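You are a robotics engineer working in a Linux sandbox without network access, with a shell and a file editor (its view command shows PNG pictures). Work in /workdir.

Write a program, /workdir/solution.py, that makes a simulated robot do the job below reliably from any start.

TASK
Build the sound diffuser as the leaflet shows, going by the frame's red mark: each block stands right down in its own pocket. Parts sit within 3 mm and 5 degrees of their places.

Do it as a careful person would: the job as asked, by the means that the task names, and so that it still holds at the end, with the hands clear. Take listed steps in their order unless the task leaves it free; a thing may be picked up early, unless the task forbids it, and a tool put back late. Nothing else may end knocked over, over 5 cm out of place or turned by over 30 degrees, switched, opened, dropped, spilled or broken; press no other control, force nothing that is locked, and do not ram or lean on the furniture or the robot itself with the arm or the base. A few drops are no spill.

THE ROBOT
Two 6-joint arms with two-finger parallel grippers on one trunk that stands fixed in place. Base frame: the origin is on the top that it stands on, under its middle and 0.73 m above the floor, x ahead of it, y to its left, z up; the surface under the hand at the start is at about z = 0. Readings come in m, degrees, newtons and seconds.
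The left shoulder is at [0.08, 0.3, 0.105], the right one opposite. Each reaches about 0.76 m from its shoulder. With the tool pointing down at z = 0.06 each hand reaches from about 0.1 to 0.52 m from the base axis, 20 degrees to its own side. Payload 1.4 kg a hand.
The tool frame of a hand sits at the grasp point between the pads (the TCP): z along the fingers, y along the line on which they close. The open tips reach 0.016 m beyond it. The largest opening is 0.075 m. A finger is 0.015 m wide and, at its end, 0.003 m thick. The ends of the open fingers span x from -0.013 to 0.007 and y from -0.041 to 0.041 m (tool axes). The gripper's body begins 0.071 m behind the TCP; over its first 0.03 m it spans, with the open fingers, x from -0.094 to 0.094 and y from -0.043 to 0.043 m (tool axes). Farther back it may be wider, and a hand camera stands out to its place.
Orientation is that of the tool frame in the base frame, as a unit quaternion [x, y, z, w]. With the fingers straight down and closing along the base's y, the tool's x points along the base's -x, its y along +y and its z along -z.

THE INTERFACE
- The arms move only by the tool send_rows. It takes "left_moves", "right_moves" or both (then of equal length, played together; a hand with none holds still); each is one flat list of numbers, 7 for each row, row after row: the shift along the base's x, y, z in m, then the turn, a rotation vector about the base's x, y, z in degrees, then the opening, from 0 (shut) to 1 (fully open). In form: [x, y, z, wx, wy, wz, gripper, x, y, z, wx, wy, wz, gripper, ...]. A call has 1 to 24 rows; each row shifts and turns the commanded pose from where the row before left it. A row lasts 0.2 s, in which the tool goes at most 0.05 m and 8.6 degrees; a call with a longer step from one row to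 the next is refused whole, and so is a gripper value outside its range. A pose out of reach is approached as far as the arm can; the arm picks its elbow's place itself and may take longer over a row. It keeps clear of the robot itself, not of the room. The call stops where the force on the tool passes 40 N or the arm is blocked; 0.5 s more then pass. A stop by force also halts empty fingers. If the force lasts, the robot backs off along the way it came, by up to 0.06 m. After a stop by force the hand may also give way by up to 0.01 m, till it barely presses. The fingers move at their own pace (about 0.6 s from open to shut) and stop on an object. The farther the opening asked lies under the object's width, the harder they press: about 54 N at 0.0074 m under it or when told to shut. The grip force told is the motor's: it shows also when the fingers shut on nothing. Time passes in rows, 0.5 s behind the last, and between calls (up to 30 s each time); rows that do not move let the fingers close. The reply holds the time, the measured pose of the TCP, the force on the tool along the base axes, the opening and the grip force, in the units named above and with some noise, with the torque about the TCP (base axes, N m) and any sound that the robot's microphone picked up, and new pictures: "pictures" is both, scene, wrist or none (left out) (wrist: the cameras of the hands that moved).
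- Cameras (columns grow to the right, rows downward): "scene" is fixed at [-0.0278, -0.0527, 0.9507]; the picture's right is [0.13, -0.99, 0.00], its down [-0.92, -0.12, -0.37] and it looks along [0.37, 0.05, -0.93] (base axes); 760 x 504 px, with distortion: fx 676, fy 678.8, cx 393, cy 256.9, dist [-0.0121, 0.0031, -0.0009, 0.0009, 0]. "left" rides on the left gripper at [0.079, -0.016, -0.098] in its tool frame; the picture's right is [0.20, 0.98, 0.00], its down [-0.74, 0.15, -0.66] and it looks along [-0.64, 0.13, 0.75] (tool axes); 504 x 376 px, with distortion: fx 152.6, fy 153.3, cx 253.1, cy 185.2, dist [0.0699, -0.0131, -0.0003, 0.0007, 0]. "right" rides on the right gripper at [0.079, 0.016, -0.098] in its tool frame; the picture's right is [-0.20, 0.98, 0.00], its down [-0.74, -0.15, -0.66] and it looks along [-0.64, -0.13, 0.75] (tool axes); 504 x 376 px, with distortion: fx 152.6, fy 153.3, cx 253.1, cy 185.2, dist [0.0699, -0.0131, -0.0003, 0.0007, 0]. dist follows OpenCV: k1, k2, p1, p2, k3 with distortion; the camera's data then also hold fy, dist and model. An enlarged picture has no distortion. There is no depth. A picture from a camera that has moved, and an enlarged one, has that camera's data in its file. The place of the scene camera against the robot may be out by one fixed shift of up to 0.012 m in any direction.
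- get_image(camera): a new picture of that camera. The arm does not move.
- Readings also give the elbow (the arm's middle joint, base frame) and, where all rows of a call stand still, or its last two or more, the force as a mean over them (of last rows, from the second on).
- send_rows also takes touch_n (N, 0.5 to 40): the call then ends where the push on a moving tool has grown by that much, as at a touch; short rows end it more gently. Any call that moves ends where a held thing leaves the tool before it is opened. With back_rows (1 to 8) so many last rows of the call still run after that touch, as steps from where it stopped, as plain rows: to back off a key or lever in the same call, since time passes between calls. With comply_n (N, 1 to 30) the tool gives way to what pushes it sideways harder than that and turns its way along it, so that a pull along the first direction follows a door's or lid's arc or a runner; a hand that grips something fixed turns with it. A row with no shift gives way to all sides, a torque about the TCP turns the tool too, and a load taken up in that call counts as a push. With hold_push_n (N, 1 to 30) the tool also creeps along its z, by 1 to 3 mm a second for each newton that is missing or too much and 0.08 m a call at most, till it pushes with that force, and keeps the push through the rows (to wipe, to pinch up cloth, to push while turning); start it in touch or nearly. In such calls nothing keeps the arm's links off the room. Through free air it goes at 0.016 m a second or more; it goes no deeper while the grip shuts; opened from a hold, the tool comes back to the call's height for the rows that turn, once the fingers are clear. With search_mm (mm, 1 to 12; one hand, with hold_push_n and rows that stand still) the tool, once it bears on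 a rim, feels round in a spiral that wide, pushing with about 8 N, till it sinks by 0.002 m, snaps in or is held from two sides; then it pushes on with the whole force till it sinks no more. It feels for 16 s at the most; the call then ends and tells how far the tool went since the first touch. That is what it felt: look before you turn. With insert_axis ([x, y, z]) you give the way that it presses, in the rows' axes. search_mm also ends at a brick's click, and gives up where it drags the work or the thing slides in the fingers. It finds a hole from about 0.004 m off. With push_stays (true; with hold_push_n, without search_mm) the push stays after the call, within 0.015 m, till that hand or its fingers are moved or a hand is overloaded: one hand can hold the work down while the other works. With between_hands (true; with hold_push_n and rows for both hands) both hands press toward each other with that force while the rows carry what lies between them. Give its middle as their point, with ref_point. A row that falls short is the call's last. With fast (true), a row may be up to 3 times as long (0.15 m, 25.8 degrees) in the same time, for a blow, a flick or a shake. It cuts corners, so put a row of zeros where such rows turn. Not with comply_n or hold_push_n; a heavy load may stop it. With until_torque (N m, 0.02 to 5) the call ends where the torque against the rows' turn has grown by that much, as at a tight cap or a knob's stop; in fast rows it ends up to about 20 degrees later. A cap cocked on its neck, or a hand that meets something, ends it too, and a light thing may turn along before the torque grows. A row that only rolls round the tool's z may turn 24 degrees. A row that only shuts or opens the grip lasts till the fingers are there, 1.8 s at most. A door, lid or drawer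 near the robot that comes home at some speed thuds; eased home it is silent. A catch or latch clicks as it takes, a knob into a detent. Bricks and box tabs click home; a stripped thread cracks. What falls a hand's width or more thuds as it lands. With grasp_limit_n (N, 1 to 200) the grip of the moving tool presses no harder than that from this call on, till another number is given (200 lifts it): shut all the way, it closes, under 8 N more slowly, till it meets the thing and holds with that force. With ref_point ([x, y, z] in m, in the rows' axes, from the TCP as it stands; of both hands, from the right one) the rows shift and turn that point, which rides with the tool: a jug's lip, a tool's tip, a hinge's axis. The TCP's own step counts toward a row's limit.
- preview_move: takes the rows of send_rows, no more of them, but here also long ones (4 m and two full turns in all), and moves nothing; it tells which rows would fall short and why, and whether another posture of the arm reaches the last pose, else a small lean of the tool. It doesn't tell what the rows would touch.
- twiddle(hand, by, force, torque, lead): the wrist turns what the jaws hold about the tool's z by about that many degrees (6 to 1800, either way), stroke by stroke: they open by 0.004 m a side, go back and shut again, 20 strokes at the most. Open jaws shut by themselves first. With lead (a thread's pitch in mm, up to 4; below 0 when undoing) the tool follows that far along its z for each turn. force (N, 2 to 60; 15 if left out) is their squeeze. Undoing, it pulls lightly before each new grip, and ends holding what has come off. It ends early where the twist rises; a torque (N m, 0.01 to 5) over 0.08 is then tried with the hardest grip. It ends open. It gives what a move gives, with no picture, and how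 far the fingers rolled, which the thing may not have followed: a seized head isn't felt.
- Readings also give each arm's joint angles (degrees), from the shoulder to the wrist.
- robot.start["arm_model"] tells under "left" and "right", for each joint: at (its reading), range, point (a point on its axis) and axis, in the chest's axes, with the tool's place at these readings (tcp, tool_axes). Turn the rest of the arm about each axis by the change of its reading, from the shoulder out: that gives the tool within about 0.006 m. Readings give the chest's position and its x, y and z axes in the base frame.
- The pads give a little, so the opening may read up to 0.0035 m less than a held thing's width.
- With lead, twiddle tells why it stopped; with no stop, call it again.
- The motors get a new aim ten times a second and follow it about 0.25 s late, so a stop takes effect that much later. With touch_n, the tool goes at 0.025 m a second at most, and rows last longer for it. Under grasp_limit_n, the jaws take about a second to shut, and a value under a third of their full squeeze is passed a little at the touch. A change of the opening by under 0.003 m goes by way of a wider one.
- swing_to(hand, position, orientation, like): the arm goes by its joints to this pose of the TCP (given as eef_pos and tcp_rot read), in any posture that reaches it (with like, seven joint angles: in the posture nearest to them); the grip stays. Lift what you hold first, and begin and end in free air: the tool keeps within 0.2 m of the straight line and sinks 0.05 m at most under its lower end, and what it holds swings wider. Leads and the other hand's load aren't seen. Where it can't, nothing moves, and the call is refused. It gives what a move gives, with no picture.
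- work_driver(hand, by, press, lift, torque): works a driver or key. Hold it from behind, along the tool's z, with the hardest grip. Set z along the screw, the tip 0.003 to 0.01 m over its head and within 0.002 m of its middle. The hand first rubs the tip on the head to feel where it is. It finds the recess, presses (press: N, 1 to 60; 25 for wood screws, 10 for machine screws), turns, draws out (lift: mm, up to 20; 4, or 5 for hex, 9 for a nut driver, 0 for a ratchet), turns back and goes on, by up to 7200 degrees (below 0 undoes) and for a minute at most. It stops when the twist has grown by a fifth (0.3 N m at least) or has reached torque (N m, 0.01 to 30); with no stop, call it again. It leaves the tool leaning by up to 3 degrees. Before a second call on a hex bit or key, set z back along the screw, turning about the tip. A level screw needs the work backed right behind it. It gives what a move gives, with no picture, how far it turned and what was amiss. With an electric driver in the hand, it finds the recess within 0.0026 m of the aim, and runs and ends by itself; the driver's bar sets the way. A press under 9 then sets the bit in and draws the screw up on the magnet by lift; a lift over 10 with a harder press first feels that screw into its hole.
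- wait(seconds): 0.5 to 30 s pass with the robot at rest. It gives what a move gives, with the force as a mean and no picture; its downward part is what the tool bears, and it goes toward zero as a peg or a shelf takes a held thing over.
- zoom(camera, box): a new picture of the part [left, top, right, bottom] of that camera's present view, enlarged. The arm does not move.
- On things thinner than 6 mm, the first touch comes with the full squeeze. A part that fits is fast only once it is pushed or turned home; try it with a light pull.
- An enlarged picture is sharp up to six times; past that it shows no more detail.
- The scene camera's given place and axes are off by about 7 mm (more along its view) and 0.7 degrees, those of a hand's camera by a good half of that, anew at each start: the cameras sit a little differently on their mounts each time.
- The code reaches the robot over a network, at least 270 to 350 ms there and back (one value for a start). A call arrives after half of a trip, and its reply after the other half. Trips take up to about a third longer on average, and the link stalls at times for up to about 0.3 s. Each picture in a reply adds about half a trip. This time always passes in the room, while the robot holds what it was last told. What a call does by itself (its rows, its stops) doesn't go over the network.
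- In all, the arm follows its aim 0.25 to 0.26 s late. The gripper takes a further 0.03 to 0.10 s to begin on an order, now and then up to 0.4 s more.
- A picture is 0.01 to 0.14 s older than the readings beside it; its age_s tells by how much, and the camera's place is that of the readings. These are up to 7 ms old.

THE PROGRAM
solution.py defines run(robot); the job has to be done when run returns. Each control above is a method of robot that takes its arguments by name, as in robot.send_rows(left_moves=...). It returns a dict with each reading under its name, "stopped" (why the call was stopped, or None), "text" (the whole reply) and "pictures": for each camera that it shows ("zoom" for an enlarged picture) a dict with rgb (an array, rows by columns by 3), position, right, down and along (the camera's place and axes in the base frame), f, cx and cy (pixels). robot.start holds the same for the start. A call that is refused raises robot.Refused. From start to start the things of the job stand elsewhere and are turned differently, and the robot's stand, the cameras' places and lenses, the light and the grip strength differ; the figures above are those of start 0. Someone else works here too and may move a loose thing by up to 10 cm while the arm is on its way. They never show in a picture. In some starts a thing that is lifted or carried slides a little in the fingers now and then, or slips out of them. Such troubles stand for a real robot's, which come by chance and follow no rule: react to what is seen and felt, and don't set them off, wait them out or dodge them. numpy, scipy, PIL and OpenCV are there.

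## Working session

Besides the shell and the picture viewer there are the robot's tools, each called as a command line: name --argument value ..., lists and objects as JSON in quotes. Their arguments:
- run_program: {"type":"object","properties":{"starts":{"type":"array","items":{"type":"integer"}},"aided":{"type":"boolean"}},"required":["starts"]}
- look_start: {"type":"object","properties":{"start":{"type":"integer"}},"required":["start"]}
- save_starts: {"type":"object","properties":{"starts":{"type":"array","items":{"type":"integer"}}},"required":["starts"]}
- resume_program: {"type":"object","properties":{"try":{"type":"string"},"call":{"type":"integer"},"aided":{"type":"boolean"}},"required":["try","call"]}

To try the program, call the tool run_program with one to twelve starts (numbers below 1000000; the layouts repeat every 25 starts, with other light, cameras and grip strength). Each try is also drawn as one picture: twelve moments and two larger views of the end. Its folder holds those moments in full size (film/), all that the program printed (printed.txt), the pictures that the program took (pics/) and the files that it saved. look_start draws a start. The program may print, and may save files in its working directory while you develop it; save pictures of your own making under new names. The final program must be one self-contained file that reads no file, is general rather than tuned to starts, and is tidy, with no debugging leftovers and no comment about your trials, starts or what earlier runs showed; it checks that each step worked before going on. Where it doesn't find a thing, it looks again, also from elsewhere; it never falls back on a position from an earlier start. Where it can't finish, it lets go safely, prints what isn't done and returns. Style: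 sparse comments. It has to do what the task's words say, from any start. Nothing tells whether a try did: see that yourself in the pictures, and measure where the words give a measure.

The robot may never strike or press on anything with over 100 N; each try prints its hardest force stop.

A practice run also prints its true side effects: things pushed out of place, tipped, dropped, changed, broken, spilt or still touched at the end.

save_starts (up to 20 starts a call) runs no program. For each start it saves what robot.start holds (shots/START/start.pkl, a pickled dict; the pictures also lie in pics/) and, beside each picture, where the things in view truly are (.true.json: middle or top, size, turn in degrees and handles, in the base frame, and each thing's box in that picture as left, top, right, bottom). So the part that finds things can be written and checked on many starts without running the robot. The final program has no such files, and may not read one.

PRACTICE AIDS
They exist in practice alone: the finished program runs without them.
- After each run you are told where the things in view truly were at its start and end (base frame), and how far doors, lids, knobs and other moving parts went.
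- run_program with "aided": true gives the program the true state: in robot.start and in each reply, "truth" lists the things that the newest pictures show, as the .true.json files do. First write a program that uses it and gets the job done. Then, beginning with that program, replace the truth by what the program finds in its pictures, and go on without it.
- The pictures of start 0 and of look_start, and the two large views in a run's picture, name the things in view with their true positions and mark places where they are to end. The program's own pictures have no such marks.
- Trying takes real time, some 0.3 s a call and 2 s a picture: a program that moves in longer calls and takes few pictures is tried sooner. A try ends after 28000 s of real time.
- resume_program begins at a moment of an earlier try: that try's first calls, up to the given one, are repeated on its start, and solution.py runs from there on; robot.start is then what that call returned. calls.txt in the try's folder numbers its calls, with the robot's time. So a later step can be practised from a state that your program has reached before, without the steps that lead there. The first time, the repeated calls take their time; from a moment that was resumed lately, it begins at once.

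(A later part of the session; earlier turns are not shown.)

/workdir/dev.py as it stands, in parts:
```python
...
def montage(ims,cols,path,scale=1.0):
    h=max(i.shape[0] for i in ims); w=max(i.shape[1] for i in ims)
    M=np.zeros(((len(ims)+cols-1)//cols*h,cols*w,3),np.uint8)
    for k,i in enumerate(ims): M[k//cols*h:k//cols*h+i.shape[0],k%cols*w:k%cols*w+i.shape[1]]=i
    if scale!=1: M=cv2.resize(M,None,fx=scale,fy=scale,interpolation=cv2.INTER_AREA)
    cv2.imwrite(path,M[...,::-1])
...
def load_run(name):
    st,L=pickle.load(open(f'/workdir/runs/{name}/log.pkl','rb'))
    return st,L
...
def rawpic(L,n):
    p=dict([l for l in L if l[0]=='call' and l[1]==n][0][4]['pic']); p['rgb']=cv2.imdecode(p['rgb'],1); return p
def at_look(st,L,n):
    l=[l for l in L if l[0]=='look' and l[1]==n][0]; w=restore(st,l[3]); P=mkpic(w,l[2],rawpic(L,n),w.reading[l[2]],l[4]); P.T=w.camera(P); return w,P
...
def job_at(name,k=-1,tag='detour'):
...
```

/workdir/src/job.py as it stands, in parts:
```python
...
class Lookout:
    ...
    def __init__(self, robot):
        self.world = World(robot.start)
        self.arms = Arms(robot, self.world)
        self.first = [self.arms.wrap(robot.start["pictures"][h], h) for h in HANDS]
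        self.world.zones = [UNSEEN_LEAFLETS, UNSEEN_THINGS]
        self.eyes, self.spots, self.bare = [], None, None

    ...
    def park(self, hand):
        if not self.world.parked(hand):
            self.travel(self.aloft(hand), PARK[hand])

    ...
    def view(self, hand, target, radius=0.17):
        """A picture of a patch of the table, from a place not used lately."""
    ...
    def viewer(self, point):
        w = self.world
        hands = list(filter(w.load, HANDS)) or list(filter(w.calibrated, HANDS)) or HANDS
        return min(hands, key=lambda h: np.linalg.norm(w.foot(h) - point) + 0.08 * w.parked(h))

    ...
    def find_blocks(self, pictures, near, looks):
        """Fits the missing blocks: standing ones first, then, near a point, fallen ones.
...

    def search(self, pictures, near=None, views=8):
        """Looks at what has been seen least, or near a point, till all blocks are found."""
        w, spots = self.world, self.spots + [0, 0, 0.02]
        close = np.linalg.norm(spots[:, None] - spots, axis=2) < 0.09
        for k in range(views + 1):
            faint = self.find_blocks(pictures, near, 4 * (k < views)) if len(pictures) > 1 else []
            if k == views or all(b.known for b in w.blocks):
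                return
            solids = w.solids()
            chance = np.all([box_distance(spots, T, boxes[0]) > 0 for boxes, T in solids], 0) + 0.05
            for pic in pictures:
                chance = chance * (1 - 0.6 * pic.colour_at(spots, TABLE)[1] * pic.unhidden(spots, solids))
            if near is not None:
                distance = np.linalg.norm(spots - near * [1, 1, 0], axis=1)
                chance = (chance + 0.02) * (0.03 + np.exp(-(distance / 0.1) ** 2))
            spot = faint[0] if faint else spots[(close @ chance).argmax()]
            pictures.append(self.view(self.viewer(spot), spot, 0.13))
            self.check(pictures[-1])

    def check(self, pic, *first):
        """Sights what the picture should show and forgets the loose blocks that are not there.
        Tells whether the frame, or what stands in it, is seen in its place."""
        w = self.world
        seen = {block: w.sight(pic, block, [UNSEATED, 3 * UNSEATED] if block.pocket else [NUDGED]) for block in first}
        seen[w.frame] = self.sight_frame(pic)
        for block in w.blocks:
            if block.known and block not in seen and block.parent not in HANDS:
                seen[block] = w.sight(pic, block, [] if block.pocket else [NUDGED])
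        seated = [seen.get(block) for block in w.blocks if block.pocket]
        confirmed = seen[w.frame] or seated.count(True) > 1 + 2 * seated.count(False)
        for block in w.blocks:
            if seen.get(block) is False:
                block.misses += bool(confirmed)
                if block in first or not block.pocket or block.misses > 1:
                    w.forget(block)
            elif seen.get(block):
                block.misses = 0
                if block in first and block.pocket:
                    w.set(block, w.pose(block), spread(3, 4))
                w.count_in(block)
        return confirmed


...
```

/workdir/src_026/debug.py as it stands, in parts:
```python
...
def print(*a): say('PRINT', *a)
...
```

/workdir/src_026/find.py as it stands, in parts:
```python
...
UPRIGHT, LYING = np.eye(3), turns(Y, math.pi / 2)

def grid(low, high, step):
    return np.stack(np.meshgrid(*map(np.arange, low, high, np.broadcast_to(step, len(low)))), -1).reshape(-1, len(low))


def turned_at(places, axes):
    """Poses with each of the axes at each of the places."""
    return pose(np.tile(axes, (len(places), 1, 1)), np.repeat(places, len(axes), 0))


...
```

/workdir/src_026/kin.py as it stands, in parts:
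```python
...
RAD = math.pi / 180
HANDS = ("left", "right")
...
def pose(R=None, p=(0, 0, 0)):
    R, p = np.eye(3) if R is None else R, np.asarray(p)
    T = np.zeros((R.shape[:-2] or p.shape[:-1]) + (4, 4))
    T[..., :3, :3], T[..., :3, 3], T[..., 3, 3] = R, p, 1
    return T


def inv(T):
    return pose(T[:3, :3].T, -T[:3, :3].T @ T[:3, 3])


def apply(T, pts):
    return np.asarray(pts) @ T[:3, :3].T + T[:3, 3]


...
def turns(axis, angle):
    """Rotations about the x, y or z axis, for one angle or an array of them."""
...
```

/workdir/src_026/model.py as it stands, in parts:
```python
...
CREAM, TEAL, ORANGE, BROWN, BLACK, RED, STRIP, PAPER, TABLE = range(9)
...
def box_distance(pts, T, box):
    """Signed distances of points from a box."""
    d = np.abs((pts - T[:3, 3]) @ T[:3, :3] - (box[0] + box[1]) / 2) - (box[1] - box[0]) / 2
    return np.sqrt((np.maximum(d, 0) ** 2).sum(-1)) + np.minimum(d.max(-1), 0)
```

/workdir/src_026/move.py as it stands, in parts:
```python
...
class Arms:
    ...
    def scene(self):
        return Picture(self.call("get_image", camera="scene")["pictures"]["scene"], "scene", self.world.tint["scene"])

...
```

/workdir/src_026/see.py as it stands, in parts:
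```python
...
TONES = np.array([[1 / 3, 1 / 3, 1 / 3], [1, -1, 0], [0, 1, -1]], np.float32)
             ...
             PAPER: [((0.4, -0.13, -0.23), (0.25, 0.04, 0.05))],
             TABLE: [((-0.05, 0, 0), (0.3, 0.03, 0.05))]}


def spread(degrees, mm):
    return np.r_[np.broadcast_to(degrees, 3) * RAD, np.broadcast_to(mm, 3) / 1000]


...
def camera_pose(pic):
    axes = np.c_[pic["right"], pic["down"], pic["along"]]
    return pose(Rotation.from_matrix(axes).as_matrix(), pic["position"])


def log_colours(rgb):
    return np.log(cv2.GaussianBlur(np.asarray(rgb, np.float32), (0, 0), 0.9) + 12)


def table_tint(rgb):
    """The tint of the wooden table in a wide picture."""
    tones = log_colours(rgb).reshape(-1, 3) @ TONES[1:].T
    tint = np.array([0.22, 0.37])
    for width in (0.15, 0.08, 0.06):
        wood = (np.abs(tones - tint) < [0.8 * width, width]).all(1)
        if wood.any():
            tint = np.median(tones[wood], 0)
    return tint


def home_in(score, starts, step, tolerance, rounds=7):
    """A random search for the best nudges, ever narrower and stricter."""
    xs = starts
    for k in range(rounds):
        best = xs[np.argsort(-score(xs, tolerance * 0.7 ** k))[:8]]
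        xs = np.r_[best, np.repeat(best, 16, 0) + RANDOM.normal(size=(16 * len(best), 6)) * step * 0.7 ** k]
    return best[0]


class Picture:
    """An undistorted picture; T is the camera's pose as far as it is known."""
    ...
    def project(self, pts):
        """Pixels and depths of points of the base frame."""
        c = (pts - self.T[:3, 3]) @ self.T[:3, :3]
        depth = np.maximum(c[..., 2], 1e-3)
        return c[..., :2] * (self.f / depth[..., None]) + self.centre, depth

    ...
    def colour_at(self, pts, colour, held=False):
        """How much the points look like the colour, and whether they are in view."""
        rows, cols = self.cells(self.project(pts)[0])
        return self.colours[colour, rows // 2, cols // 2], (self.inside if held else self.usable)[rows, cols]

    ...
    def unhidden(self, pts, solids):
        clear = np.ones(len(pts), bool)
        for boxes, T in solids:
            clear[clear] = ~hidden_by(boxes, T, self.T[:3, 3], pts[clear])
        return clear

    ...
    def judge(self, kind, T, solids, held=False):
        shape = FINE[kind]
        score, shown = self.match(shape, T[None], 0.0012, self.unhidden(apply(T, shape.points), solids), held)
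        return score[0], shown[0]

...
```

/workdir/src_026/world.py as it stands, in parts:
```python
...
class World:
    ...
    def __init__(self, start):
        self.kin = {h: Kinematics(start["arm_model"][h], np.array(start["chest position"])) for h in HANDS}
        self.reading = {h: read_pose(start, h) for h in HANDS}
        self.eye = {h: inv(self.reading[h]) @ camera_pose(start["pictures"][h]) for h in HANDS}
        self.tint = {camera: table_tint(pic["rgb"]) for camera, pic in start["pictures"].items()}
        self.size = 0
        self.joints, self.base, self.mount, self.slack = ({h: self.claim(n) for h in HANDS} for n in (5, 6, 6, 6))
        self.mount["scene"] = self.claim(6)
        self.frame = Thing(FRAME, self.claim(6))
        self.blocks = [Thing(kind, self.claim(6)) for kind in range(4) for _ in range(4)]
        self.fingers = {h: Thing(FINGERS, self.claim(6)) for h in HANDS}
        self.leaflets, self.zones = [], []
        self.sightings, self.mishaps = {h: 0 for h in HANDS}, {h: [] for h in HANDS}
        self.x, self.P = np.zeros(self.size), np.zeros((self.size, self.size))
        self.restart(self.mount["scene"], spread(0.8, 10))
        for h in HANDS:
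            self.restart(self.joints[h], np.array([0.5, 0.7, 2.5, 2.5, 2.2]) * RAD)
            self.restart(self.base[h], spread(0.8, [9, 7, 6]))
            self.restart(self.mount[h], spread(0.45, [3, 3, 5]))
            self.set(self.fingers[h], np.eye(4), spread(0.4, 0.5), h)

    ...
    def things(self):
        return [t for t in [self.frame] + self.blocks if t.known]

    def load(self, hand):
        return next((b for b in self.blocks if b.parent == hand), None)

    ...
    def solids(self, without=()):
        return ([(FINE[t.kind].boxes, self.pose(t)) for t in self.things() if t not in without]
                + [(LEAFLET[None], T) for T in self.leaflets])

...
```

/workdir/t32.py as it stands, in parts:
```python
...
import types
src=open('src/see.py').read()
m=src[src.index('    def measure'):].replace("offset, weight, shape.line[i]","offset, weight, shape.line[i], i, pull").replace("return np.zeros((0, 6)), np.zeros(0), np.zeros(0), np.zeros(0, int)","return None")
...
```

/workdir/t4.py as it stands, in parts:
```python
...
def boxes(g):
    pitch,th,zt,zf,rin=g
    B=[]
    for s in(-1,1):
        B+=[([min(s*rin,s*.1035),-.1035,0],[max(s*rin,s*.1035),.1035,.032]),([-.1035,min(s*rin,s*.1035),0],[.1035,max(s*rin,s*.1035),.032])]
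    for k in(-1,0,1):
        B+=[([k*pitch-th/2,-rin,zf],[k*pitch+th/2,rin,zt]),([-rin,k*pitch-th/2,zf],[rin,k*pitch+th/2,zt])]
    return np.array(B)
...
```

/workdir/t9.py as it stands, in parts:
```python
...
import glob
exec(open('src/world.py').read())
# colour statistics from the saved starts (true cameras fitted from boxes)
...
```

View /workdir/runs/027_start28014/film.png

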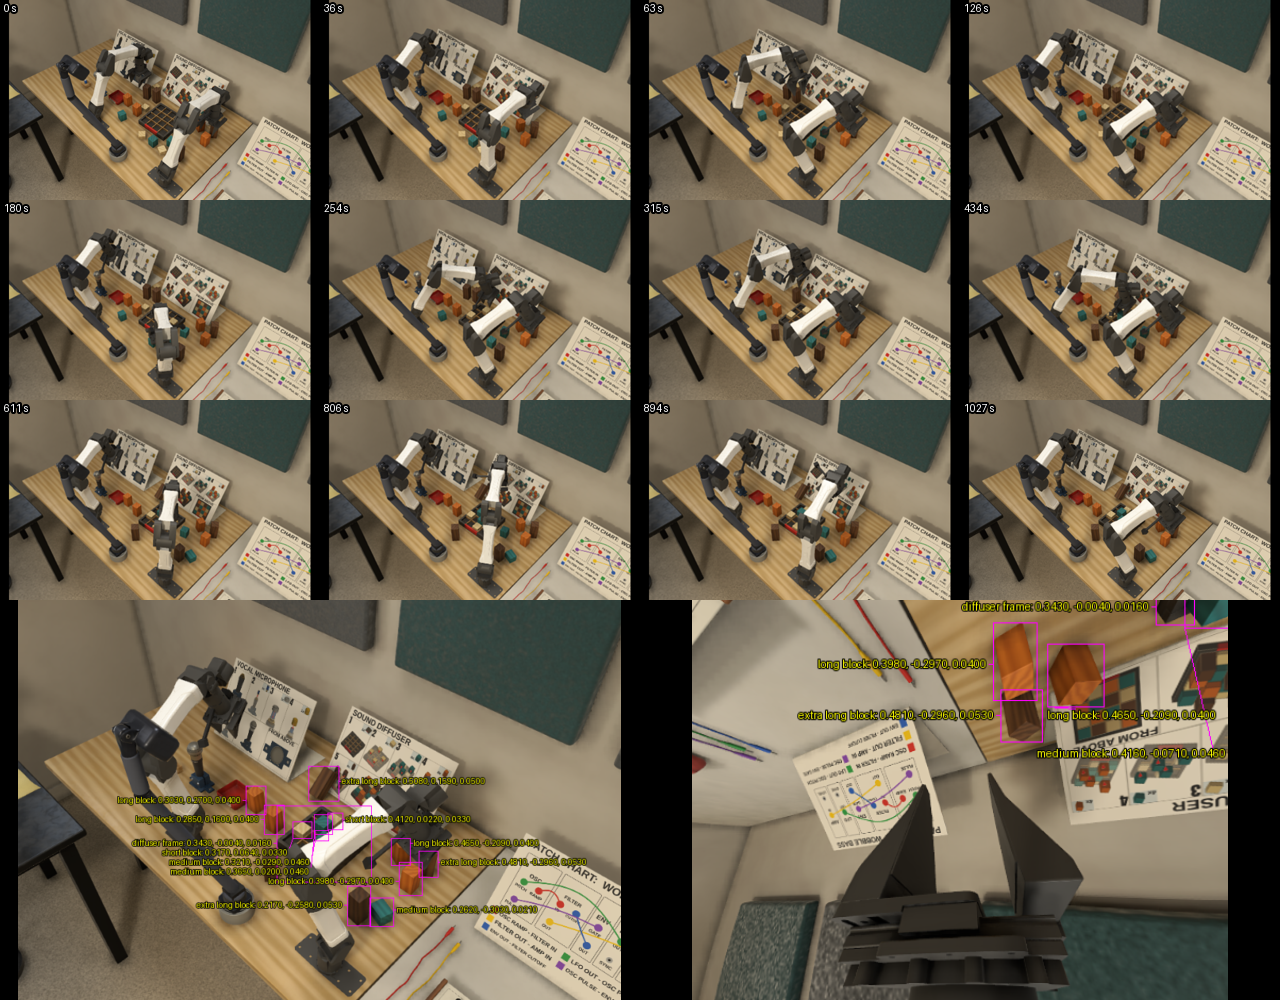

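```bash
cd /workdir && cat > t83.py <<'E'
exec(open('dev.py').read())
st,L=load_run('027_start28014')
txt=open('runs/027_start28014/log.txt').read().split('\n')
i=[k for k,l in enumerate(txt) if l.startswith('FORGET b7')][0]
ns=[int(l.split()[0][1:]) for l in txt[i:] if ' look ' in l]
T=pose(turns(Z,(-107+90)*RAD)@LYING,[.262,-.303,.021]); ims=[]
for n in ns:
    w,P=at_look(st,L,n)
    sc,sh=P.judge(TEAL,T,w.solids())
    print(n,P.camera,(P.T[:3,3]*1000).round(),round(sh,2),end=' | ')
    if sh>.05: 
        im=P.rgb.copy(); u=P.project(T[None,:3,3])[0][0]; cv2.circle(im,tuple(int(v) for v in u),40,(255,0,255),2); ims.append(im)
if ims: montage(ims[:6],3,'m.png',.5)
E
python3 t83.py; grep -n -B12 -A3 "left the tool" runs/027_start28014/log.txt | cut -c1-200 | grep -v "see " | head -60
```

```text
284 right [198. -79. 334.] 0.09 | 287 right [ 280. -204.  349.] 0.0 | 290 right [ 460. -273.  262.] 0.27 | 293 right [ 426. -184.  360.] 0.0 | 296 right [328. -22. 366.] 0.0 | 299 right [272.  42. 295.] 0.0 | 302 right [285. -91. 300.] 0.0 | 305 right [229. -69. 489.] 0.0 | 308 right [ 186. -233.  246.] 0.0 | 310 right [151. -86. 266.] 0.0 | 313 right [ 189. -161.  387.] 0.0 | 316 right [ 342. -198.  277.] 0.0 | 319 right [ 337. -188.  411.] 0.0 | 321 right [384. -35. 411.] 0.0 | 324 right [145.  34. 341.] 0.0 | 326 right [268. -23. 339.] 0.0 | 328 right [ 255. -123.  297.] 0.0 | 330 right [ 182. -277.  277.] 0.06 | 332 right [121. -89. 260.] 0.0 | 334 right [223. -89. 502.] 0.0 | 337 right [ 460. -153.  302.] 0.0 | 339 right [ 333. -219.  386.] 0.0 | 343 right [228.   3. 230.] 0.0 | 347 right [275. 131. 298.] 0.0 | 350 right [435. -40. 318.] 0.0 | 353 right [311. -15. 364.] 0.0 | 355 right [190.   3. 312.] 0.0 | 357 right [ 236. -127.  318.] 0.0 | 359 right [226.  55. 403.]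 0.0 | 361 right [204. -77. 470.] 0.0 | 363 right [ 460. -140.  440.] 0.0 | 366 right [ 369. -187.  256.] 0.0 | 368 right [233. 150. 312.] 0.0 | 372 right [419.  14. 321.] 0.0 | 374 right [297. -16. 326.] 0.0 | 377 right [362. -50. 438.] 0.0 | 379 right [381. -97. 334.] 0.0 | 381 right [ 195. -120.  284.] 0.0 | 384 right [140.  20. 314.] 0.0 | 386 right [236. -43. 516.] 0.0 | 389 right [309.  46. 370.] 0.0 | 391 right [ 270. -194.  423.] 0.0 | 393 right [229.  21. 303.] 0.0 | 395 right [262. -79. 378.] 0.0 | 397 right [357. -99. 472.] 0.0 | 399 right [442. -63. 358.] 0.0 | 402 right [ 316. -154.  281.] 0.0 | 404 right [148. 151. 269.] 0.0 | 406 right [351. -28. 324.] 0.0 | 408 right [213.  53. 451.] 0.0 | 410 right [ 518. -180.  395.] 0.0 | 414 right [145. -20. 313.] 0.0 | 416 right [299.  52. 317.] 0.0 | 419 right [256. -93. 433.] 0.0 | 422 right [254. -36. 322.] 0.0 | 427 right [ 270. -173.  186.] 0.0 | 429 right [ 273. -172.  159.] 0.0 | 434 right [325. -56. 190.] 0.0 | 437 right [323. -55. 169.] 0.0 | 440 right [324. -55. 147.] 0.0 | 443 right [323. -55. 199.] 0.0 | 207-   detour b14
208-PICK left b14 [459.0, 159.0, 53.0] lean 10 q [-19.0, 34.0, 65.0, 71.0, -0.0, -12.0] cost 0.0 cpu 84
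209-  #159 t315 l 12   tcp [454.0, 158.0, 163.0] miss [-0.0, -0.7, 1.7] F [-1.3, 1.0, -1.8] gap 0.0554 
210-  #160 look l f 371 drift [-0.1, -0.0, 0.0]
212-  #161 t317 l 4   tcp [452.0, 159.0, 130.0] miss [-0.8, -0.4, -2.3] F [2.0, -1.1, 1.8] gap 0.0554 
213-  #162 look l f 561 drift [-0.7, -0.8, -0.3]
215-  #163 t319 l 3 {'touch_n': 12}  tcp [454.0, 159.0, 112.0] miss [0.8, 0.3, 0.2] F [2.5, -1.5, 1.1] gap 0.0554 
216-  #164 t320 l 2 {'touch_n': 12}  tcp [453.0, 159.0, 102.0] miss [0.5, -0.5, 0.5] F [0.9, 0.4, 0.8] gap 0.0554 
217-  #165 t322 l 3   tcp [453.0, 159.0, 103.0] miss [-0.2, 0.7, 0.3] F [2.3, -1.0, 0.0] gap 0.0414 
218-PLACE [90.0, -62.0, 53.0] q [-84.0, 18.0, 87.0, 64.0, -0.0, -16.0] cost 0.0
219:  #166 t325 l 29  stopped in row 9 (left hand): the held thing left the tool; the commanded pose is now the measured one tcp [408.0, 91.0, 167.0] miss [320.2, 145.4, 36.4] F [-0.8, 0.7, -0.4] gap 
220:!! Trouble in travel stopped in row 9 (left hand): the held thing left the tool; the commanded pose is now the measured one
221:PRINT extra long block: stopped in row 9 (left hand): the held thing left the tool; the commanded pose is now the measured one
222-FORGET b14 [414.0, 89.0, 117.0]
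223-  #167 t326 l 3   tcp [408.0, 91.0, 166.0] miss [0.1, 0.2, -0.4] F [1.0, -0.5, 1.1] gap 0.0554 
224-  #168 t327 l 4   tcp [409.0, 91.0, 186.0] miss [1.0, -0.2, -0.2] F [-0.5, 0.5, -0.8] gap 0.0554 
--
389-SEATED b4 True [-0.3, 0.1, -0.1] [-0.0, 0.1]
390-PICK left b7 [260.0, -165.0, 28.0] lean 20 q [-66.0, 45.0, 59.0, 57.0, 8.0, 17.0] cost 0.2 cpu 105
391-  #271 t491 l 18   tcp [259.0, -160.0, 105.0] miss [0.2, -1.6, -5.7] F [1.3, -1.3, -0.1] gap 0.0547 
392-  #272 look l f 356 drift [0.6, 1.4, -0.1]
394-  #273 t493 l 3   tcp [259.0, -160.0, 84.0] miss [-0.0, -2.1, 2.6] F [0.7, -1.3, 0.4] gap 0.0547 
395-  #274 look l f 605 drift [0.3, 1.3, -0.2]
397-  #275 t495 l 3 {'touch_n': 12}  tcp [258.0, -159.0, 61.0] miss [-0.7, -0.6, -0.0] F [0.6, -1.3, 0.5] gap 0.0547 
398-  #276 t497 l 2 {'touch_n': 12}  tcp [260.0, -158.0, 52.0] miss [0.9, 0.6, 0.6] F [2.5, -5.0, 0.9] gap 0.0547 
399-  #277 t498 l 3   tcp [258.0, -158.0, 51.0] miss [-1.4, -0.9, -0.4] F [0.3, -0.7, -0.5] gap 0.0411 
400-PLACE (3, 0) q [-51.0, 4.0, 112.0, 51.0, -13.0, -51.0] cost 0
401:  #278 t502 l 22  stopped in row 11 (left hand): the held thing left the tool; the commanded pose is now the measured one tcp [270.0, -102.0, 161.0] miss [5.2, -163.7, 46.3] F [-0.7, -0.1, -0.7] g
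402:!! Trouble in travel stopped in row 11 (left hand): the held thing left the tool; the commanded pose is now the measured one
403:PRINT medium block: stopped in row 11 (left hand): the held thing left the tool; the commanded pose is now the measured one
404-FORGET b7 [273.0, -108.0, 137.0]
405-  #279 t503 l 3   tcp [270.0, -102.0, 158.0] miss [-0.4, 0.0, -2.4] F [0.9, -0.8, 1.3] gap 0.0547 
406-  #280 t504 l 5   tcp [270.0, -102.0, 190.0] miss [0.4, -0.2, 1.6] F [-0.7, 1.8, -1.6] gap 0.0547 
```

View /workdir/m.png

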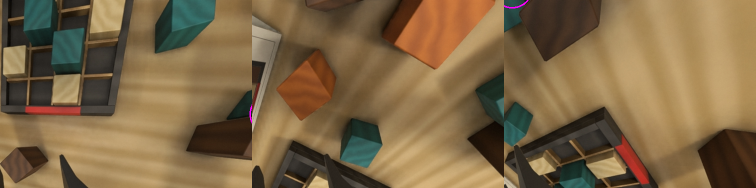

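```bash
cd /workdir && cat > t84.py <<'E'
exec(open('dev.py').read())
import os
S={}
for f in sorted(glob.glob('shots/*/start.pkl')): S[f.split('/')[1]]=pickle.load(open(f,'rb'))['pictures']
for f in sorted(glob.glob('runs/*/log.pkl')):
    n=f.split('/')[1].split('start')[-1]
    if n not in S:
        try: S[n]=pickle.load(open(f,'rb'))[0]['pictures']
        except Exception as e: pass
for n in S:
    for c in S[n]: S[n][c]['rgb']=np.asarray(S[n][c]['rgb'],np.uint8)
pickle.dump(S,open('tmp/starts.pkl','wb')); print(len(S))
E
python3 t84.py
cat > t85.py <<'E'
exec(open('dev.py').read())
S=pickle.load(open('tmp/starts.pkl','rb'))
def geo(p):
    T=camera_pose(p); pts=grid([.1,-.36,0],[.42,.37,1e-3],.004)
    c=apply(inv(T),pts); px=(c[:,:2]/np.maximum(c[:,2:],1e-3)*p['f']+[p['cx'],p['cy']]).astype(int)
    ok=((px>=0)&(px<p['rgb'].shape[1::-1])).all(1); px=px[ok]
    t=log_colours(p['rgb'])[px[:,1],px[:,0]]@TONES[1:].T
    return t
def pair(rgb):
    tones=log_colours(rgb).reshape(-1,3)@TONES[1:].T
    H=np.histogram2d(*tones.T,bins=100,range=[(-.3,.7)]*2)[0]
    H=cv2.GaussianBlur(H,(0,0),2.5)
    sc=H[13:,23:]*H[:-13,:-23]
    i=np.unravel_index(sc.argmax(),sc.shape); tint=(np.array(i)+[13,23]+.5)/100-.3
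    m=sc.copy(); m[max(0,i[0]-8):i[0]+9,max(0,i[1]-14):i[1]+15]=0
    t0=tint
    for width in (0.08,0.06):
        wood=(np.abs(tones-tint)<[.8*width,width]).all(1); tint=np.median(tones[wood],0)
    return tint,m.max()/sc.max(),t0
rows=[]
for n,P in S.items():
    for c in ('scene','left','right'):
        old=table_tint(P[c]['rgb']); new,amb,t0=pair(P[c]['rgb']); rows.append([*old,*new,amb,*t0])
        if np.abs(old-new).max()>.025 or amb>.25: print(n,c,old,new,t0,round(amb,2))
rows=np.array(rows).reshape(-1,3,7)
for k in range(3): print(rows[:,k].mean(0),rows[:,k].std(0),rows[:,k].min(0),rows[:,k].max(0))
E
python3 t85.py
```

```text
179
1 scene [0.141 0.202] [0.254 0.419] [0.255 0.415] 0.05
17 scene [0.208 0.236] [0.323 0.466] [0.325 0.455] 0.06
20 scene [0.17  0.272] [0.242 0.423] [0.245 0.415] 0.07
23 scene [0.124 0.227] [0.198 0.39 ] [0.205 0.395] 0.3
32 scene [0.214 0.292] [0.259 0.376] [0.275 0.405] 0.89
500007 scene [0.181 0.253] [0.242 0.409] [0.255 0.415] 0.22
500008 scene [0.143 0.212] [0.262 0.46 ] [0.265 0.445] 0.02
500011 scene [0.163 0.264] [0.245 0.42 ] [0.245 0.415] 0.08
500013 scene [0.148 0.254] [0.206 0.403] [0.215 0.395] 0.14
500017 scene [0.111 0.235] [0.194 0.393] [0.195 0.395] 0.1
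500020 scene [0.121 0.256] [0.227 0.461] [0.235 0.465] 0.21
500021 left [0.257 0.402] [0.27  0.445] [0.275 0.455] 0.03
500026 scene [0.152 0.245] [0.256 0.439] [0.265 0.455] 0.07
67 scene [0.124 0.212] [0.234 0.43 ] [0.235 0.425] 0.04
100 scene [0.204 0.222] [0.313 0.444] [0.315 0.435] 0.04
112 scene [0.202 0.306] [0.246 0.398] [0.245 0.395] 0.13
121 scene [0.159 0.217] [0.275 0.448] [0.275 0.435] 0.07
124 scene [0.113 0.228] [0.217 0.441] [0.225 0.435] 0.54
124 right [0.227 0.394] [0.229 0.4  ] [0.235 0.405] 0.38
128 scene [0.152 0.218] [0.244 0.431] [0.255 0.435] 0.09
119 scene [0.165 0.217] [0.263 0.427] [0.285 0.445] 0.03
149 scene [0.139 0.2  ] [0.248 0.41 ] [0.255 0.415] 0.06
3005 scene [0.158 0.258] [0.233 0.43 ] [0.235 0.415] 0.08
5008 scene [0.144 0.215] [0.242 0.418] [0.245 0.415] 0.1
13019 scene [0.147 0.25 ] [0.251 0.46 ] [0.255 0.455] 0.06
18024 scene [0.147 0.223] [0.242 0.409] [0.255 0.425] 0.05
31012 left [0.114 0.234] [0.242 0.47 ] [0.245 0.465] 0.01
31012 right [0.116 0.237] [0.241 0.463] [0.245 0.465] 0.0
32000 scene [0.156 0.25 ] [0.252 0.438] [0.255 0.425] 0.1
36011 scene [0.2  0.37] [0.216 0.391] [0.235 0.405] 0.35
[0.199 0.354 0.212 0.381 0.052 0.216 0.379] [0.035 0.056 0.033 0.036 0.091 0.033 0.034] [0.111 0.2   0.123 0.272 0.001 0.125 0.275] [0.285 0.447 0.323 0.466 0.89  0.325 0.465]
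[0.225 0.385 0.226 0.387 0.018 0.223 0.381] [0.031 0.032 0.031 0.031 0.017 0.03  0.031] [0.114 0.234 0.156 0.286 0.003 0.145 0.285] [0.331 0.454 0.338 0.47  0.214 0.335 0.465]
[0.209 0.373 0.21  0.374 0.006 0.21  0.369] [0.031 0.033 0.031 0.033 0.028 0.03  0.031] [0.076 0.237 0.074 0.254 0.001 0.075 0.255] [0.285 0.438 0.285 0.463 0.382 0.285 0.465]
```

```bash
cd /workdir && cat > t85.py <<'E'
exec(open('dev.py').read())
S=pickle.load(open('tmp/starts.pkl','rb'))
def tint2(pic,geo):
    tones=log_colours(pic['rgb'])@TONES[1:].T
    c=apply(inv(camera_pose(pic)),grid([.1,-.35,0],[.42,.35,1e-3],.003))
    px=(c[:,:2]/np.maximum(c[:,2:],1e-3)*pic['f']+[pic['cx'],pic['cy']]).astype(int)
    px=px[((px>=0)&(px<tones.shape[1::-1])).all(1)]
    sets=(tones[px[:,1],px[:,0]] if geo else tones.reshape(-1,2),tones.reshape(-1,2)+[.13,.23])
    A,B=(cv2.GaussianBlur(np.histogram2d(*t.T,bins=100,range=[(-.2,.8)]*2)[0],(0,0),2.5) for t in sets)
    sc=A*B
    i=np.unravel_index(sc.argmax(),sc.shape); tint=(np.array(i)+.5)/100-.2
    m=sc.copy(); m[max(0,i[0]-8):i[0]+9,max(0,i[1]-14):i[1]+15]=0
    tones=tones.reshape(-1,2)
    for width in (0.08,0.06):
        wood=(np.abs(tones-tint)<[.8*width,width]).all(1); tint=np.median(tones[wood],0)
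    return tint,m.max()/sc.max()
rows=[]; ims=[]
for n,P in S.items():
    for c in ('scene','left','right'):
        a,aa=tint2(P[c],0); b,ba=tint2(P[c],1); rows.append([*a,aa,*b,ba])
        if np.abs(a-b).max()>.02 or ba>.2 or aa>.35:
            print(n,c,a,round(aa,2),b,round(ba,2)); ims.append(cv2.resize(P[c]['rgb'],(380,252)))
rows=np.array(rows).reshape(-1,3,6)
for k in range(3): print(rows[:,k].mean(0),rows[:,k].std(0),rows[:,k].min(0),rows[:,k].max(0))
montage(ims[:9],3,'m.png')
E
python3 t85.py
```

```text
18 right [0.186 0.376] 0.01 [0.186 0.375] 0.24
32 scene [0.259 0.376] 0.89 [0.256 0.372] 0.02
124 scene [0.217 0.441] 0.54 [0.218 0.442] 0.02
124 right [0.229 0.4  ] 0.38 [0.228 0.399] 0.05
36011 scene [0.216 0.391] 0.35 [0.213 0.387] 0.02
[0.212 0.381 0.052 0.212 0.381 0.008] [0.033 0.036 0.091 0.033 0.036 0.007] [0.123 0.272 0.001 0.122 0.271 0.001] [0.323 0.466 0.89  0.323 0.466 0.037]
[0.226 0.387 0.018 0.226 0.386 0.005] [0.031 0.031 0.017 0.031 0.031 0.003] [0.156 0.286 0.003 0.156 0.286 0.   ] [0.338 0.47  0.214 0.338 0.469 0.017]
[0.21  0.374 0.006 0.21  0.374 0.01 ] [0.031 0.033 0.028 0.031 0.033 0.032] [0.074 0.254 0.001 0.074 0.253 0.   ] [0.285 0.463 0.382 0.285 0.463 0.243]
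```

View /workdir/m.png

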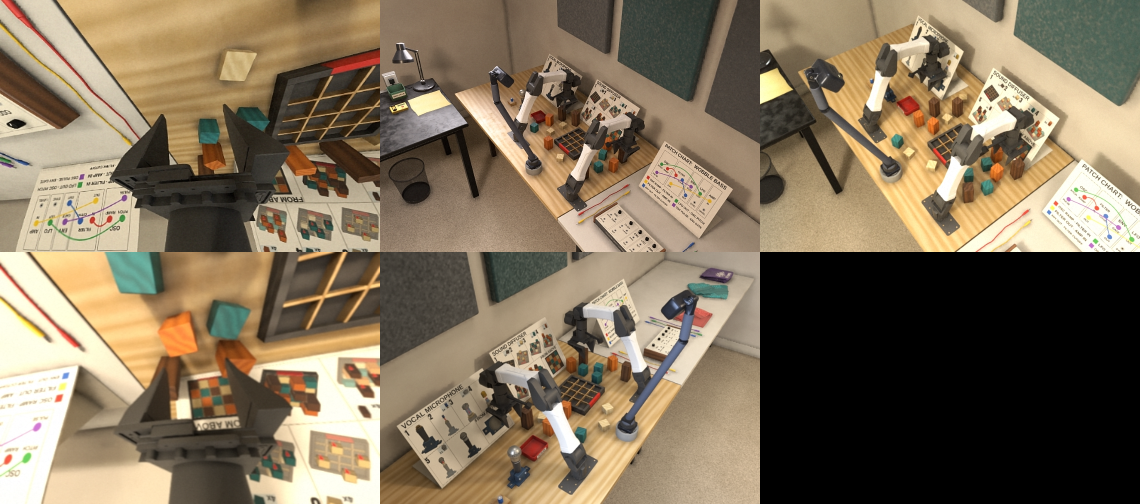

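```bash
cd /workdir && python3 - <<'E'
p='src/see.py'; s=open(p).read()
a=s.index('def table_tint'); b=s.index('def home_in')
s=s[:a]+'''def table_tint(pic):
    """The tint of the wood in a wide picture: common on the table, and WARMTH from one that is common all over."""
    tones = log_colours(pic["rgb"]) @ TONES[1:].T
    c = apply(inv(camera_pose(pic)), grid([0.1, -0.35, 0], [0.42, 0.35, 1e-3], 0.003))
    px = (c[:, :2] / np.maximum(c[:, 2:], 1e-3) * pic["f"] + [pic["cx"], pic["cy"]]).astype(int)
    cols, rows = px[((px >= 0) & (px < tones.shape[1::-1])).all(1)].T
    on_table, tones, bins = tones[rows, cols], tones.reshape(-1, 2), np.arange(-0.2, 0.8, 0.01)
    votes = np.prod([cv2.GaussianBlur(np.histogram2d(*t.T, bins)[0], (0, 0), 2.5) + 0.01
                     for t in (on_table, tones + WARMTH)], 0)
    tint = bins[list(np.unravel_index(votes.argmax(), votes.shape))]
    for width in (0.08, 0.06):
        wood = (np.abs(tones - tint) < [0.8 * width, width]).all(1)
        if wood.any():
            tint = np.median(tones[wood], 0)
    return tint


'''+s[b:]
s=s.replace('''             TABLE: [((-0.05, 0, 0), (0.3, 0.03, 0.05))]}
''','''             TABLE: [((-0.05, 0, 0), (0.3, 0.03, 0.05))]}
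# The table's tint against that of white and grey things.
WARMTH = (0.13, 0.23)
''')
s=s.replace('''"""The tint of the wood in a wide picture: common on the table, and WARMTH from one that is common all over."""''','''"""The tint of the wood in a wide picture: common on the table, and warmer than the commonest grey."""''')
s=s.replace('''def spread(degrees, mm):''','''def grid(low, high, step):
    return np.stack(np.meshgrid(*map(np.arange, low, high, np.broadcast_to(step, len(low)))), -1).reshape(-1, len(low))


def spread(degrees, mm):''')
open(p,'w').write(s)
p='src/find.py'; s=open(p).read()
a=s.index('def grid'); b=s.index('def turned_at'); s=s[:a]+s[b:]; open(p,'w').write(s)
p='src/world.py'; s=open(p).read()
s=s.replace('table_tint(pic["rgb"])','table_tint(pic)'); open(p,'w').write(s)
E
cat > t86.py <<'E'
exec(open('dev.py').read())
S=pickle.load(open('tmp/starts.pkl','rb'))
rows=[]
for n,P in S.items():
    for c in ('left','right'):
        rgb=P[c]['rgb']; rows.append((*table_tint(P[c]),(rgb[...,0]>248).mean(),np.percentile(rgb.mean(2),80),n,c))
ims=[]
for key in (lambda r:r[0],lambda r:-r[0],lambda r:r[1],lambda r:-r[1],lambda r:-r[2],lambda r:r[3]):
    for r in sorted(rows,key=key)[:2]:
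        print(np.array(r[:4]),r[4:]); im=cv2.resize(S[r[4]][r[5]]['rgb'],(320,240)); cv2.putText(im,r[4]+r[5],(5,20),0,.6,(0,255,0),2); ims.append(im)
montage(ims,4,'m.png')
E
python3 t86.py
```

```text
[  0.074   0.314   0.    153.   ] ('4006', 'right')
[  0.136   0.292   0.    189.   ] ('35022', 'right')
[  0.338   0.436   0.    118.   ] ('11017', 'left')
[  0.331   0.393   0.    115.   ] ('171', 'left')
[  0.199   0.253   0.    163.667] ('29003', 'right')
[  0.155   0.271   0.    163.   ] ('29', 'right')
[  0.241   0.468   0.    133.667] ('31012', 'left')
[  0.241   0.463   0.083 181.667] ('31012', 'right')
[  0.228   0.397   0.338 240.667] ('124', 'right')
[  0.25    0.376   0.242 226.667] ('0', 'right')
[ 0.207  0.411  0.    76.667] ('56', 'left')
[ 0.252  0.381  0.    96.333] ('500016', 'left')
```

View /workdir/m.png

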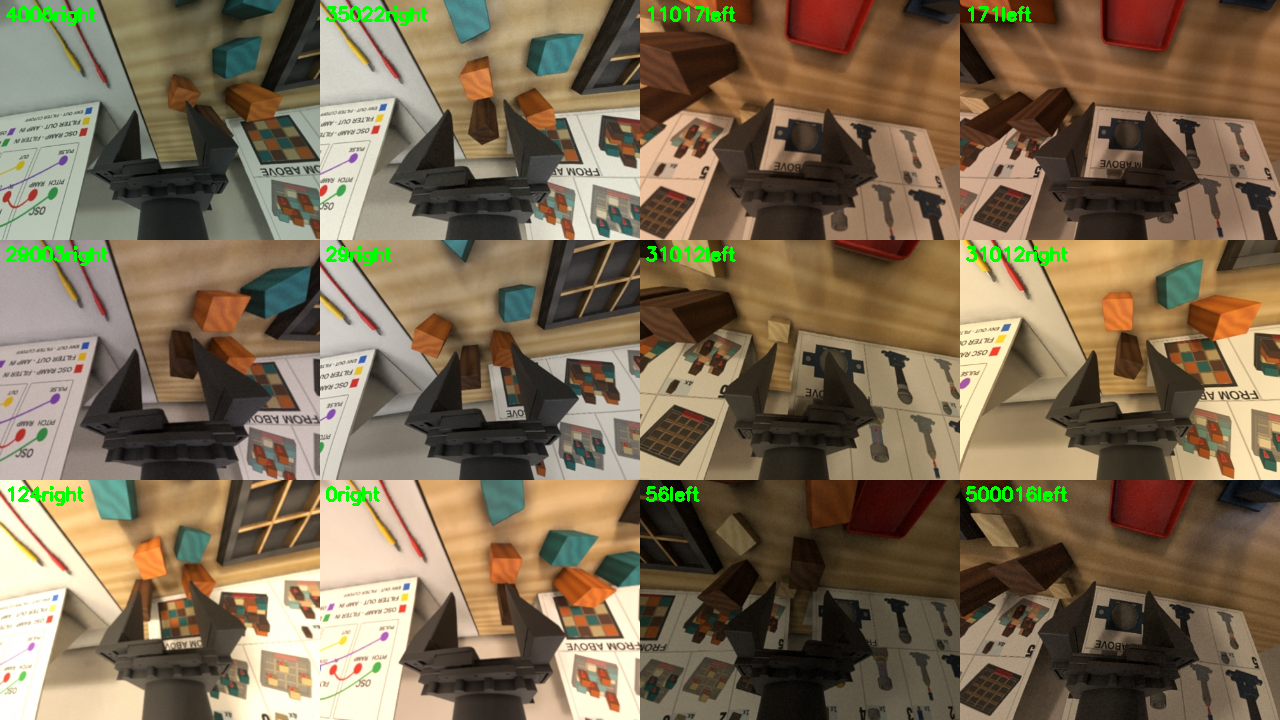

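```bash
cd /workdir && python3 - <<'E'
p='src/job.py'; s=open(p).read()
a=s.index('    def search(self'); b=s.index('    def check(self')
s=s[:a]+'''    def traces(self, pictures, kinds):
        """For each spot of the table, how much it shows the colour of such a block that nothing known accounts for."""
        solids, votes = self.world.solids(), 0
        for pic in pictures:
            table, in_view = pic.colour_at(self.spots, TABLE)
            like = np.max([pic.colour_at(self.spots, kind)[0] for kind in kinds], 0)
            votes += np.maximum(like - table - 0.3, -0.3) * (in_view & pic.unhidden(self.spots, solids))
        return np.clip(votes, 0, 1) * (self.bare > -0.1)

    def search(self, pictures, near=None, views=8):
        """Looks at what has been seen least, first near a point and at traces, till all blocks are found."""
        w, spots, spot, scenes = self.world, self.spots + [0, 0, 0.02], near, []
        close = np.linalg.norm(spots[:, None] - spots, axis=2) < 0.09
        for k in range(views + 1):
            faint = self.find_blocks(pictures, near if near is None else spot, 4 * (k < views)) if len(pictures) > 1 else []
            solids, kinds, unseen = w.solids(), {b.kind for b in w.blocks if not b.known}, self.unseen
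            for pic in pictures:
                unseen = unseen * (1 - 0.6 * pic.colour_at(spots, TABLE)[1] * pic.unhidden(spots, solids))
            if k == views or not kinds:
                self.unseen = unseen if kinds else 1
                return
            chance = unseen * (np.all([box_distance(spots, T, boxes[0]) > 0 for boxes, T in solids], 0) + 0.05)
            if near is not None:
                distance = np.linalg.norm(spots - near * [1, 1, 0], axis=1)
                chance = (chance + 0.005) * (0.05 + np.exp(-(distance / 0.1) ** 2))
            if near is not None and k == 3:
                for hand in HANDS:
                    self.park(hand)
                scenes.append(self.arms.scene())
            if scenes:
                chance += 2 * self.traces(pictures + scenes, kinds)
            spot = faint[0] if faint else spots[(close @ chance).argmax()]
            pictures.append(self.view(self.viewer(spot), spot, 0.13))
            self.check(pictures[-1])

'''+s[b:]
s=s.replace("self.eyes, self.spots, self.bare = [], None, None","self.eyes, self.spots, self.bare, self.unseen = [], None, None, 1")
open(p,'w').write(s)
E
ls runs/027_start28014/film; grep -c . runs/027_start28014/calls.txt; grep -l "^SEARCH \[" runs/02[3-7]*/log.txt | wc -l
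cat > t87.py <<'E'
# false traces: last looks before a random moment, per kind, with nothing missing
exec(open('dev.py').read())
ims=[]
for name in sys.argv[1:]:
    j,w,st,L=job_at(name,0,'pick')
    if not hasattr(j,'bare'): continue
    n0=[l for l in L if l[0]=='pick'][0][1]
    ns=[l[1] for l in L if l[0]=='look' and l[1]<=n0][2:10]
    pics=[at_look(st,L,n)[1] for n in ns]
    sc=Picture(rawpic(L,[l[1] for l in L if l[0]=='call' and l[2]=='get_image'][0]),'scene',w.tint['scene'])
    close=np.linalg.norm(j.spots[:,None]-j.spots,axis=2)<.09
    out=[]
    for kind in range(4):
        f=[(close@j.traces(ps,[kind])).max() for ps in ([sc],[sc]+pics[:3],[sc]+pics)]
        t=[]
        for b in w.blocks:
            if b.kind==kind:
                b.known=False; m=close@j.traces([sc],[kind]); b.known=True
                t.append(m[np.linalg.norm(j.spots-w.pose(b)[:3,3],axis=1)<.08].max())
        out.append(f'{np.round(f,1)} true {np.round(t,1)}')
    print(name,*out,sep=' | ')
E
python3 t87.py 027_start25022 027_start26011 027_start27021 027_start28014 027_start29003 027_start30007 027_start32000 027_start33002 027_start34019 027_start36011
```

```text
00_0s.png
01_36s.png
02_63s.png
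03_126s.png
04_180s.png
05_254s.png
06_315s.png
07_434s.png
08_611s.png
09_806s.png
10_894s.png
11_1027s.png
444
43
027_start25022 | [6.6 3.8 1. ] true [0.5 4.9 7.4 1.1] | [0.3 1.3 1. ] true [5.4 6.5 6.  4.7] | [1.2 3.  3.4] true [ 6.7 10.6  5.5  6.7] | [2.7 3.2 3.2] true [ 2.7 12.1  8.8  0.8]
027_start26011 | [0.9 0.3 0.3] true [0.2 1.  0.6 0.6] | [1.2 1.5 3.3] true [6.4 8.1 0.1 9.9] | [2.7 1.9 3.3] true [10.3  0.5 11.5  7.4] | [2.6 3.2 2.9] true [ 0.  13.4 12.8  8.5]
027_start27021 | [1.6 1.1 0.7] true [1.6 2.3 2.1 1.4] | [1.9 2.  2.2] true [6.6 7.4 7.9 4. ] | [2.6 2.6 3.1] true [8.5 7.7 9.3 7.6] | [2.4 1.7 1.6] true [ 8.2 12.8  9.1  6.8]
027_start28014 | [1.  1.1 0.9] true [0.7 0.5 1.  1.2] | [2.3 5.2 1.4] true [7.5 2.7 1.6 7.7] | [1.9 4.8 4.5] true [ 8.4 10.4  9.3  5.8] | [6.7 4.4 4.2] true [ 8.3 12.5 14.   2.7]
027_start29003 | [1.2 0.8 0.5] true [0.8 0.3 0.5 1.2] | [1.  1.  2.5] true [4.3 4.2 4.3 4.5] | [2.6 1.6 1.6] true [6.9 7.1 5.4 7.1] | [3.  2.  2.7] true [8.7 1.4 7.1 6.9]
027_start32000 | [1.7 1.7 0.8] true [1.4 1.1 1.2 1.8] | [3.3 3.3 1.9] true [7.  5.5 1.3 3. ] | [6.9 4.4 4. ] true [ 5.6 10.   0.  11.9] | [4.8 4.9 4.8] true [5.4 3.2 8.2 6.1]
027_start33002 | [1.4 1.4 0.5] true [0.1 0.1 1.4 0. ] | [5.4 4.5 2.7] true [ 6.9  3.1 10.2 10.7] | [0.9 2.2 2.5] true [0.7 7.  0.  0.9] | [0.8 0.8 1.5] true [6.2 1.  0.  0.8]
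027_start34019 | [1.2 0.6 0.4] true [1.3 0.1 0.1 0.8] | [1.3 0.7 1.5] true [5.5 4.3 5.6 4.2] | [0.6 0.6 2.2] true [7.5 5.5 4.3 7.5] | [2.8 2.8 2.3] true [ 4.   7.9 10.6  8. ]
027_start36011 | [2.9 2.8 2.5] true [0.5 3.1 2.1 3.5] | [4.5 4.5 0.7] true [5.2 9.2 0.  7.8] | [2.1 2.4 2. ] true [ 7.1  8.1 10.1  5.5] | [3.6 2.6 1.9] true [ 9.3  6.2 11.6  9.4]
```

```bash
cd /workdir && python3 - <<'E'
p='src/job.py'; s=open(p).read()
s=s.replace('''        solids, votes = self.world.solids(), 0
''','''        solids, votes = [(boxes + [[-0.012], [0.012]], T) for boxes, T in self.world.solids()], 0
''')
open(p,'w').write(s)
E
python3 t87.py 027_start25022 027_start26011 027_start27021 027_start28014 027_start29003 027_start30007 027_start32000 027_start33002 027_start34019 027_start36011
```

```text
027_start25022 | [3.  2.1 0.5] true [0.3 1.8 6.8 0.3] | [0.1 0.1 0. ] true [5.4 5.8 6.  4.6] | [0. 0. 0.] true [3.6 8.7 4.1 5.5] | [0.8 0.8 0.8] true [ 0.8 12.1  8.3  0. ]
027_start26011 | [0.1 0.1 0. ] true [0.1 1.  0.3 0.6] | [0.1 0.1 0.1] true [4.5 4.7 0.1 7.4] | [0. 0. 0.] true [10.3  0.   5.4  7.4] | [0. 0. 0.] true [ 0.  12.8 10.2  6.5]
027_start27021 | [0.3 0.3 0.1] true [0.3 1.5 0.8 1.4] | [0.  0.2 0.2] true [4.1 5.5 5.2 4. ] | [0. 0. 0.] true [6.4 5.7 8.2 6.3] | [0.2 0.2 0.3] true [8.2 9.3 7.6 4.9]
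027_start28014 | [0.6 0.6 0.6] true [0.6 0.5 0.2 0.6] | [0.1 0.1 0. ] true [7.5 1.3 0.1 5.4] | [0.  0.5 0.5] true [6.4 9.1 7.6 4.4] | [2.5 2.9 2.3] true [8.3 6.5 8.5 1.5]
027_start29003 | [0.3 0.1 0.1] true [0.3 0.3 0.3 0.6] | [0. 0. 0.] true [4.3 3.4 3.9 3.9] | [0. 0. 0.] true [5.8 4.8 4.5 5.4] | [0.4 0.1 0.1] true [5.5 1.4 6.  6.2]
027_start32000 | [0.9 0.9 0.3] true [1.3 0.8 0.4 1.3] | [0.7 0.7 1.1] true [4.2 3.2 1.3 3. ] | [0. 0. 0.] true [2.2 6.4 0.  6.3] | [0.9 0.9 0.9] true [1.9 0.  5.3 5.7]
027_start33002 | [0.6 0.6 0.1] true [0.1 0.1 0.6 0. ] | [0.1 0.1 0. ] true [6.9 3.1 6.7 5.9] | [0. 0. 0.] true [0.7 5.5 0.  0. ] | [0. 0. 0.] true [4.4 1.  0.  0. ]
027_start34019 | [0.6 0.4 0.4] true [0.5 0.1 0.1 0. ] | [0. 0. 0.] true [5.5 4.3 5.6 4.2] | [0. 0. 0.] true [6.9 3.4 4.3 6.9] | [0. 0. 0.] true [4.  6.7 9.7 5.7]
027_start36011 | [2.4 2.4 2.3] true [0.  2.6 0.9 2.7] | [0.  0.  0.3] true [2.1 4.6 0.  3.4] | [0. 0. 0.] true [7.1 6.8 6.6 3.9] | [0.8 0.8 0.8] true [ 9.1  2.8 11.1  8.6]
```

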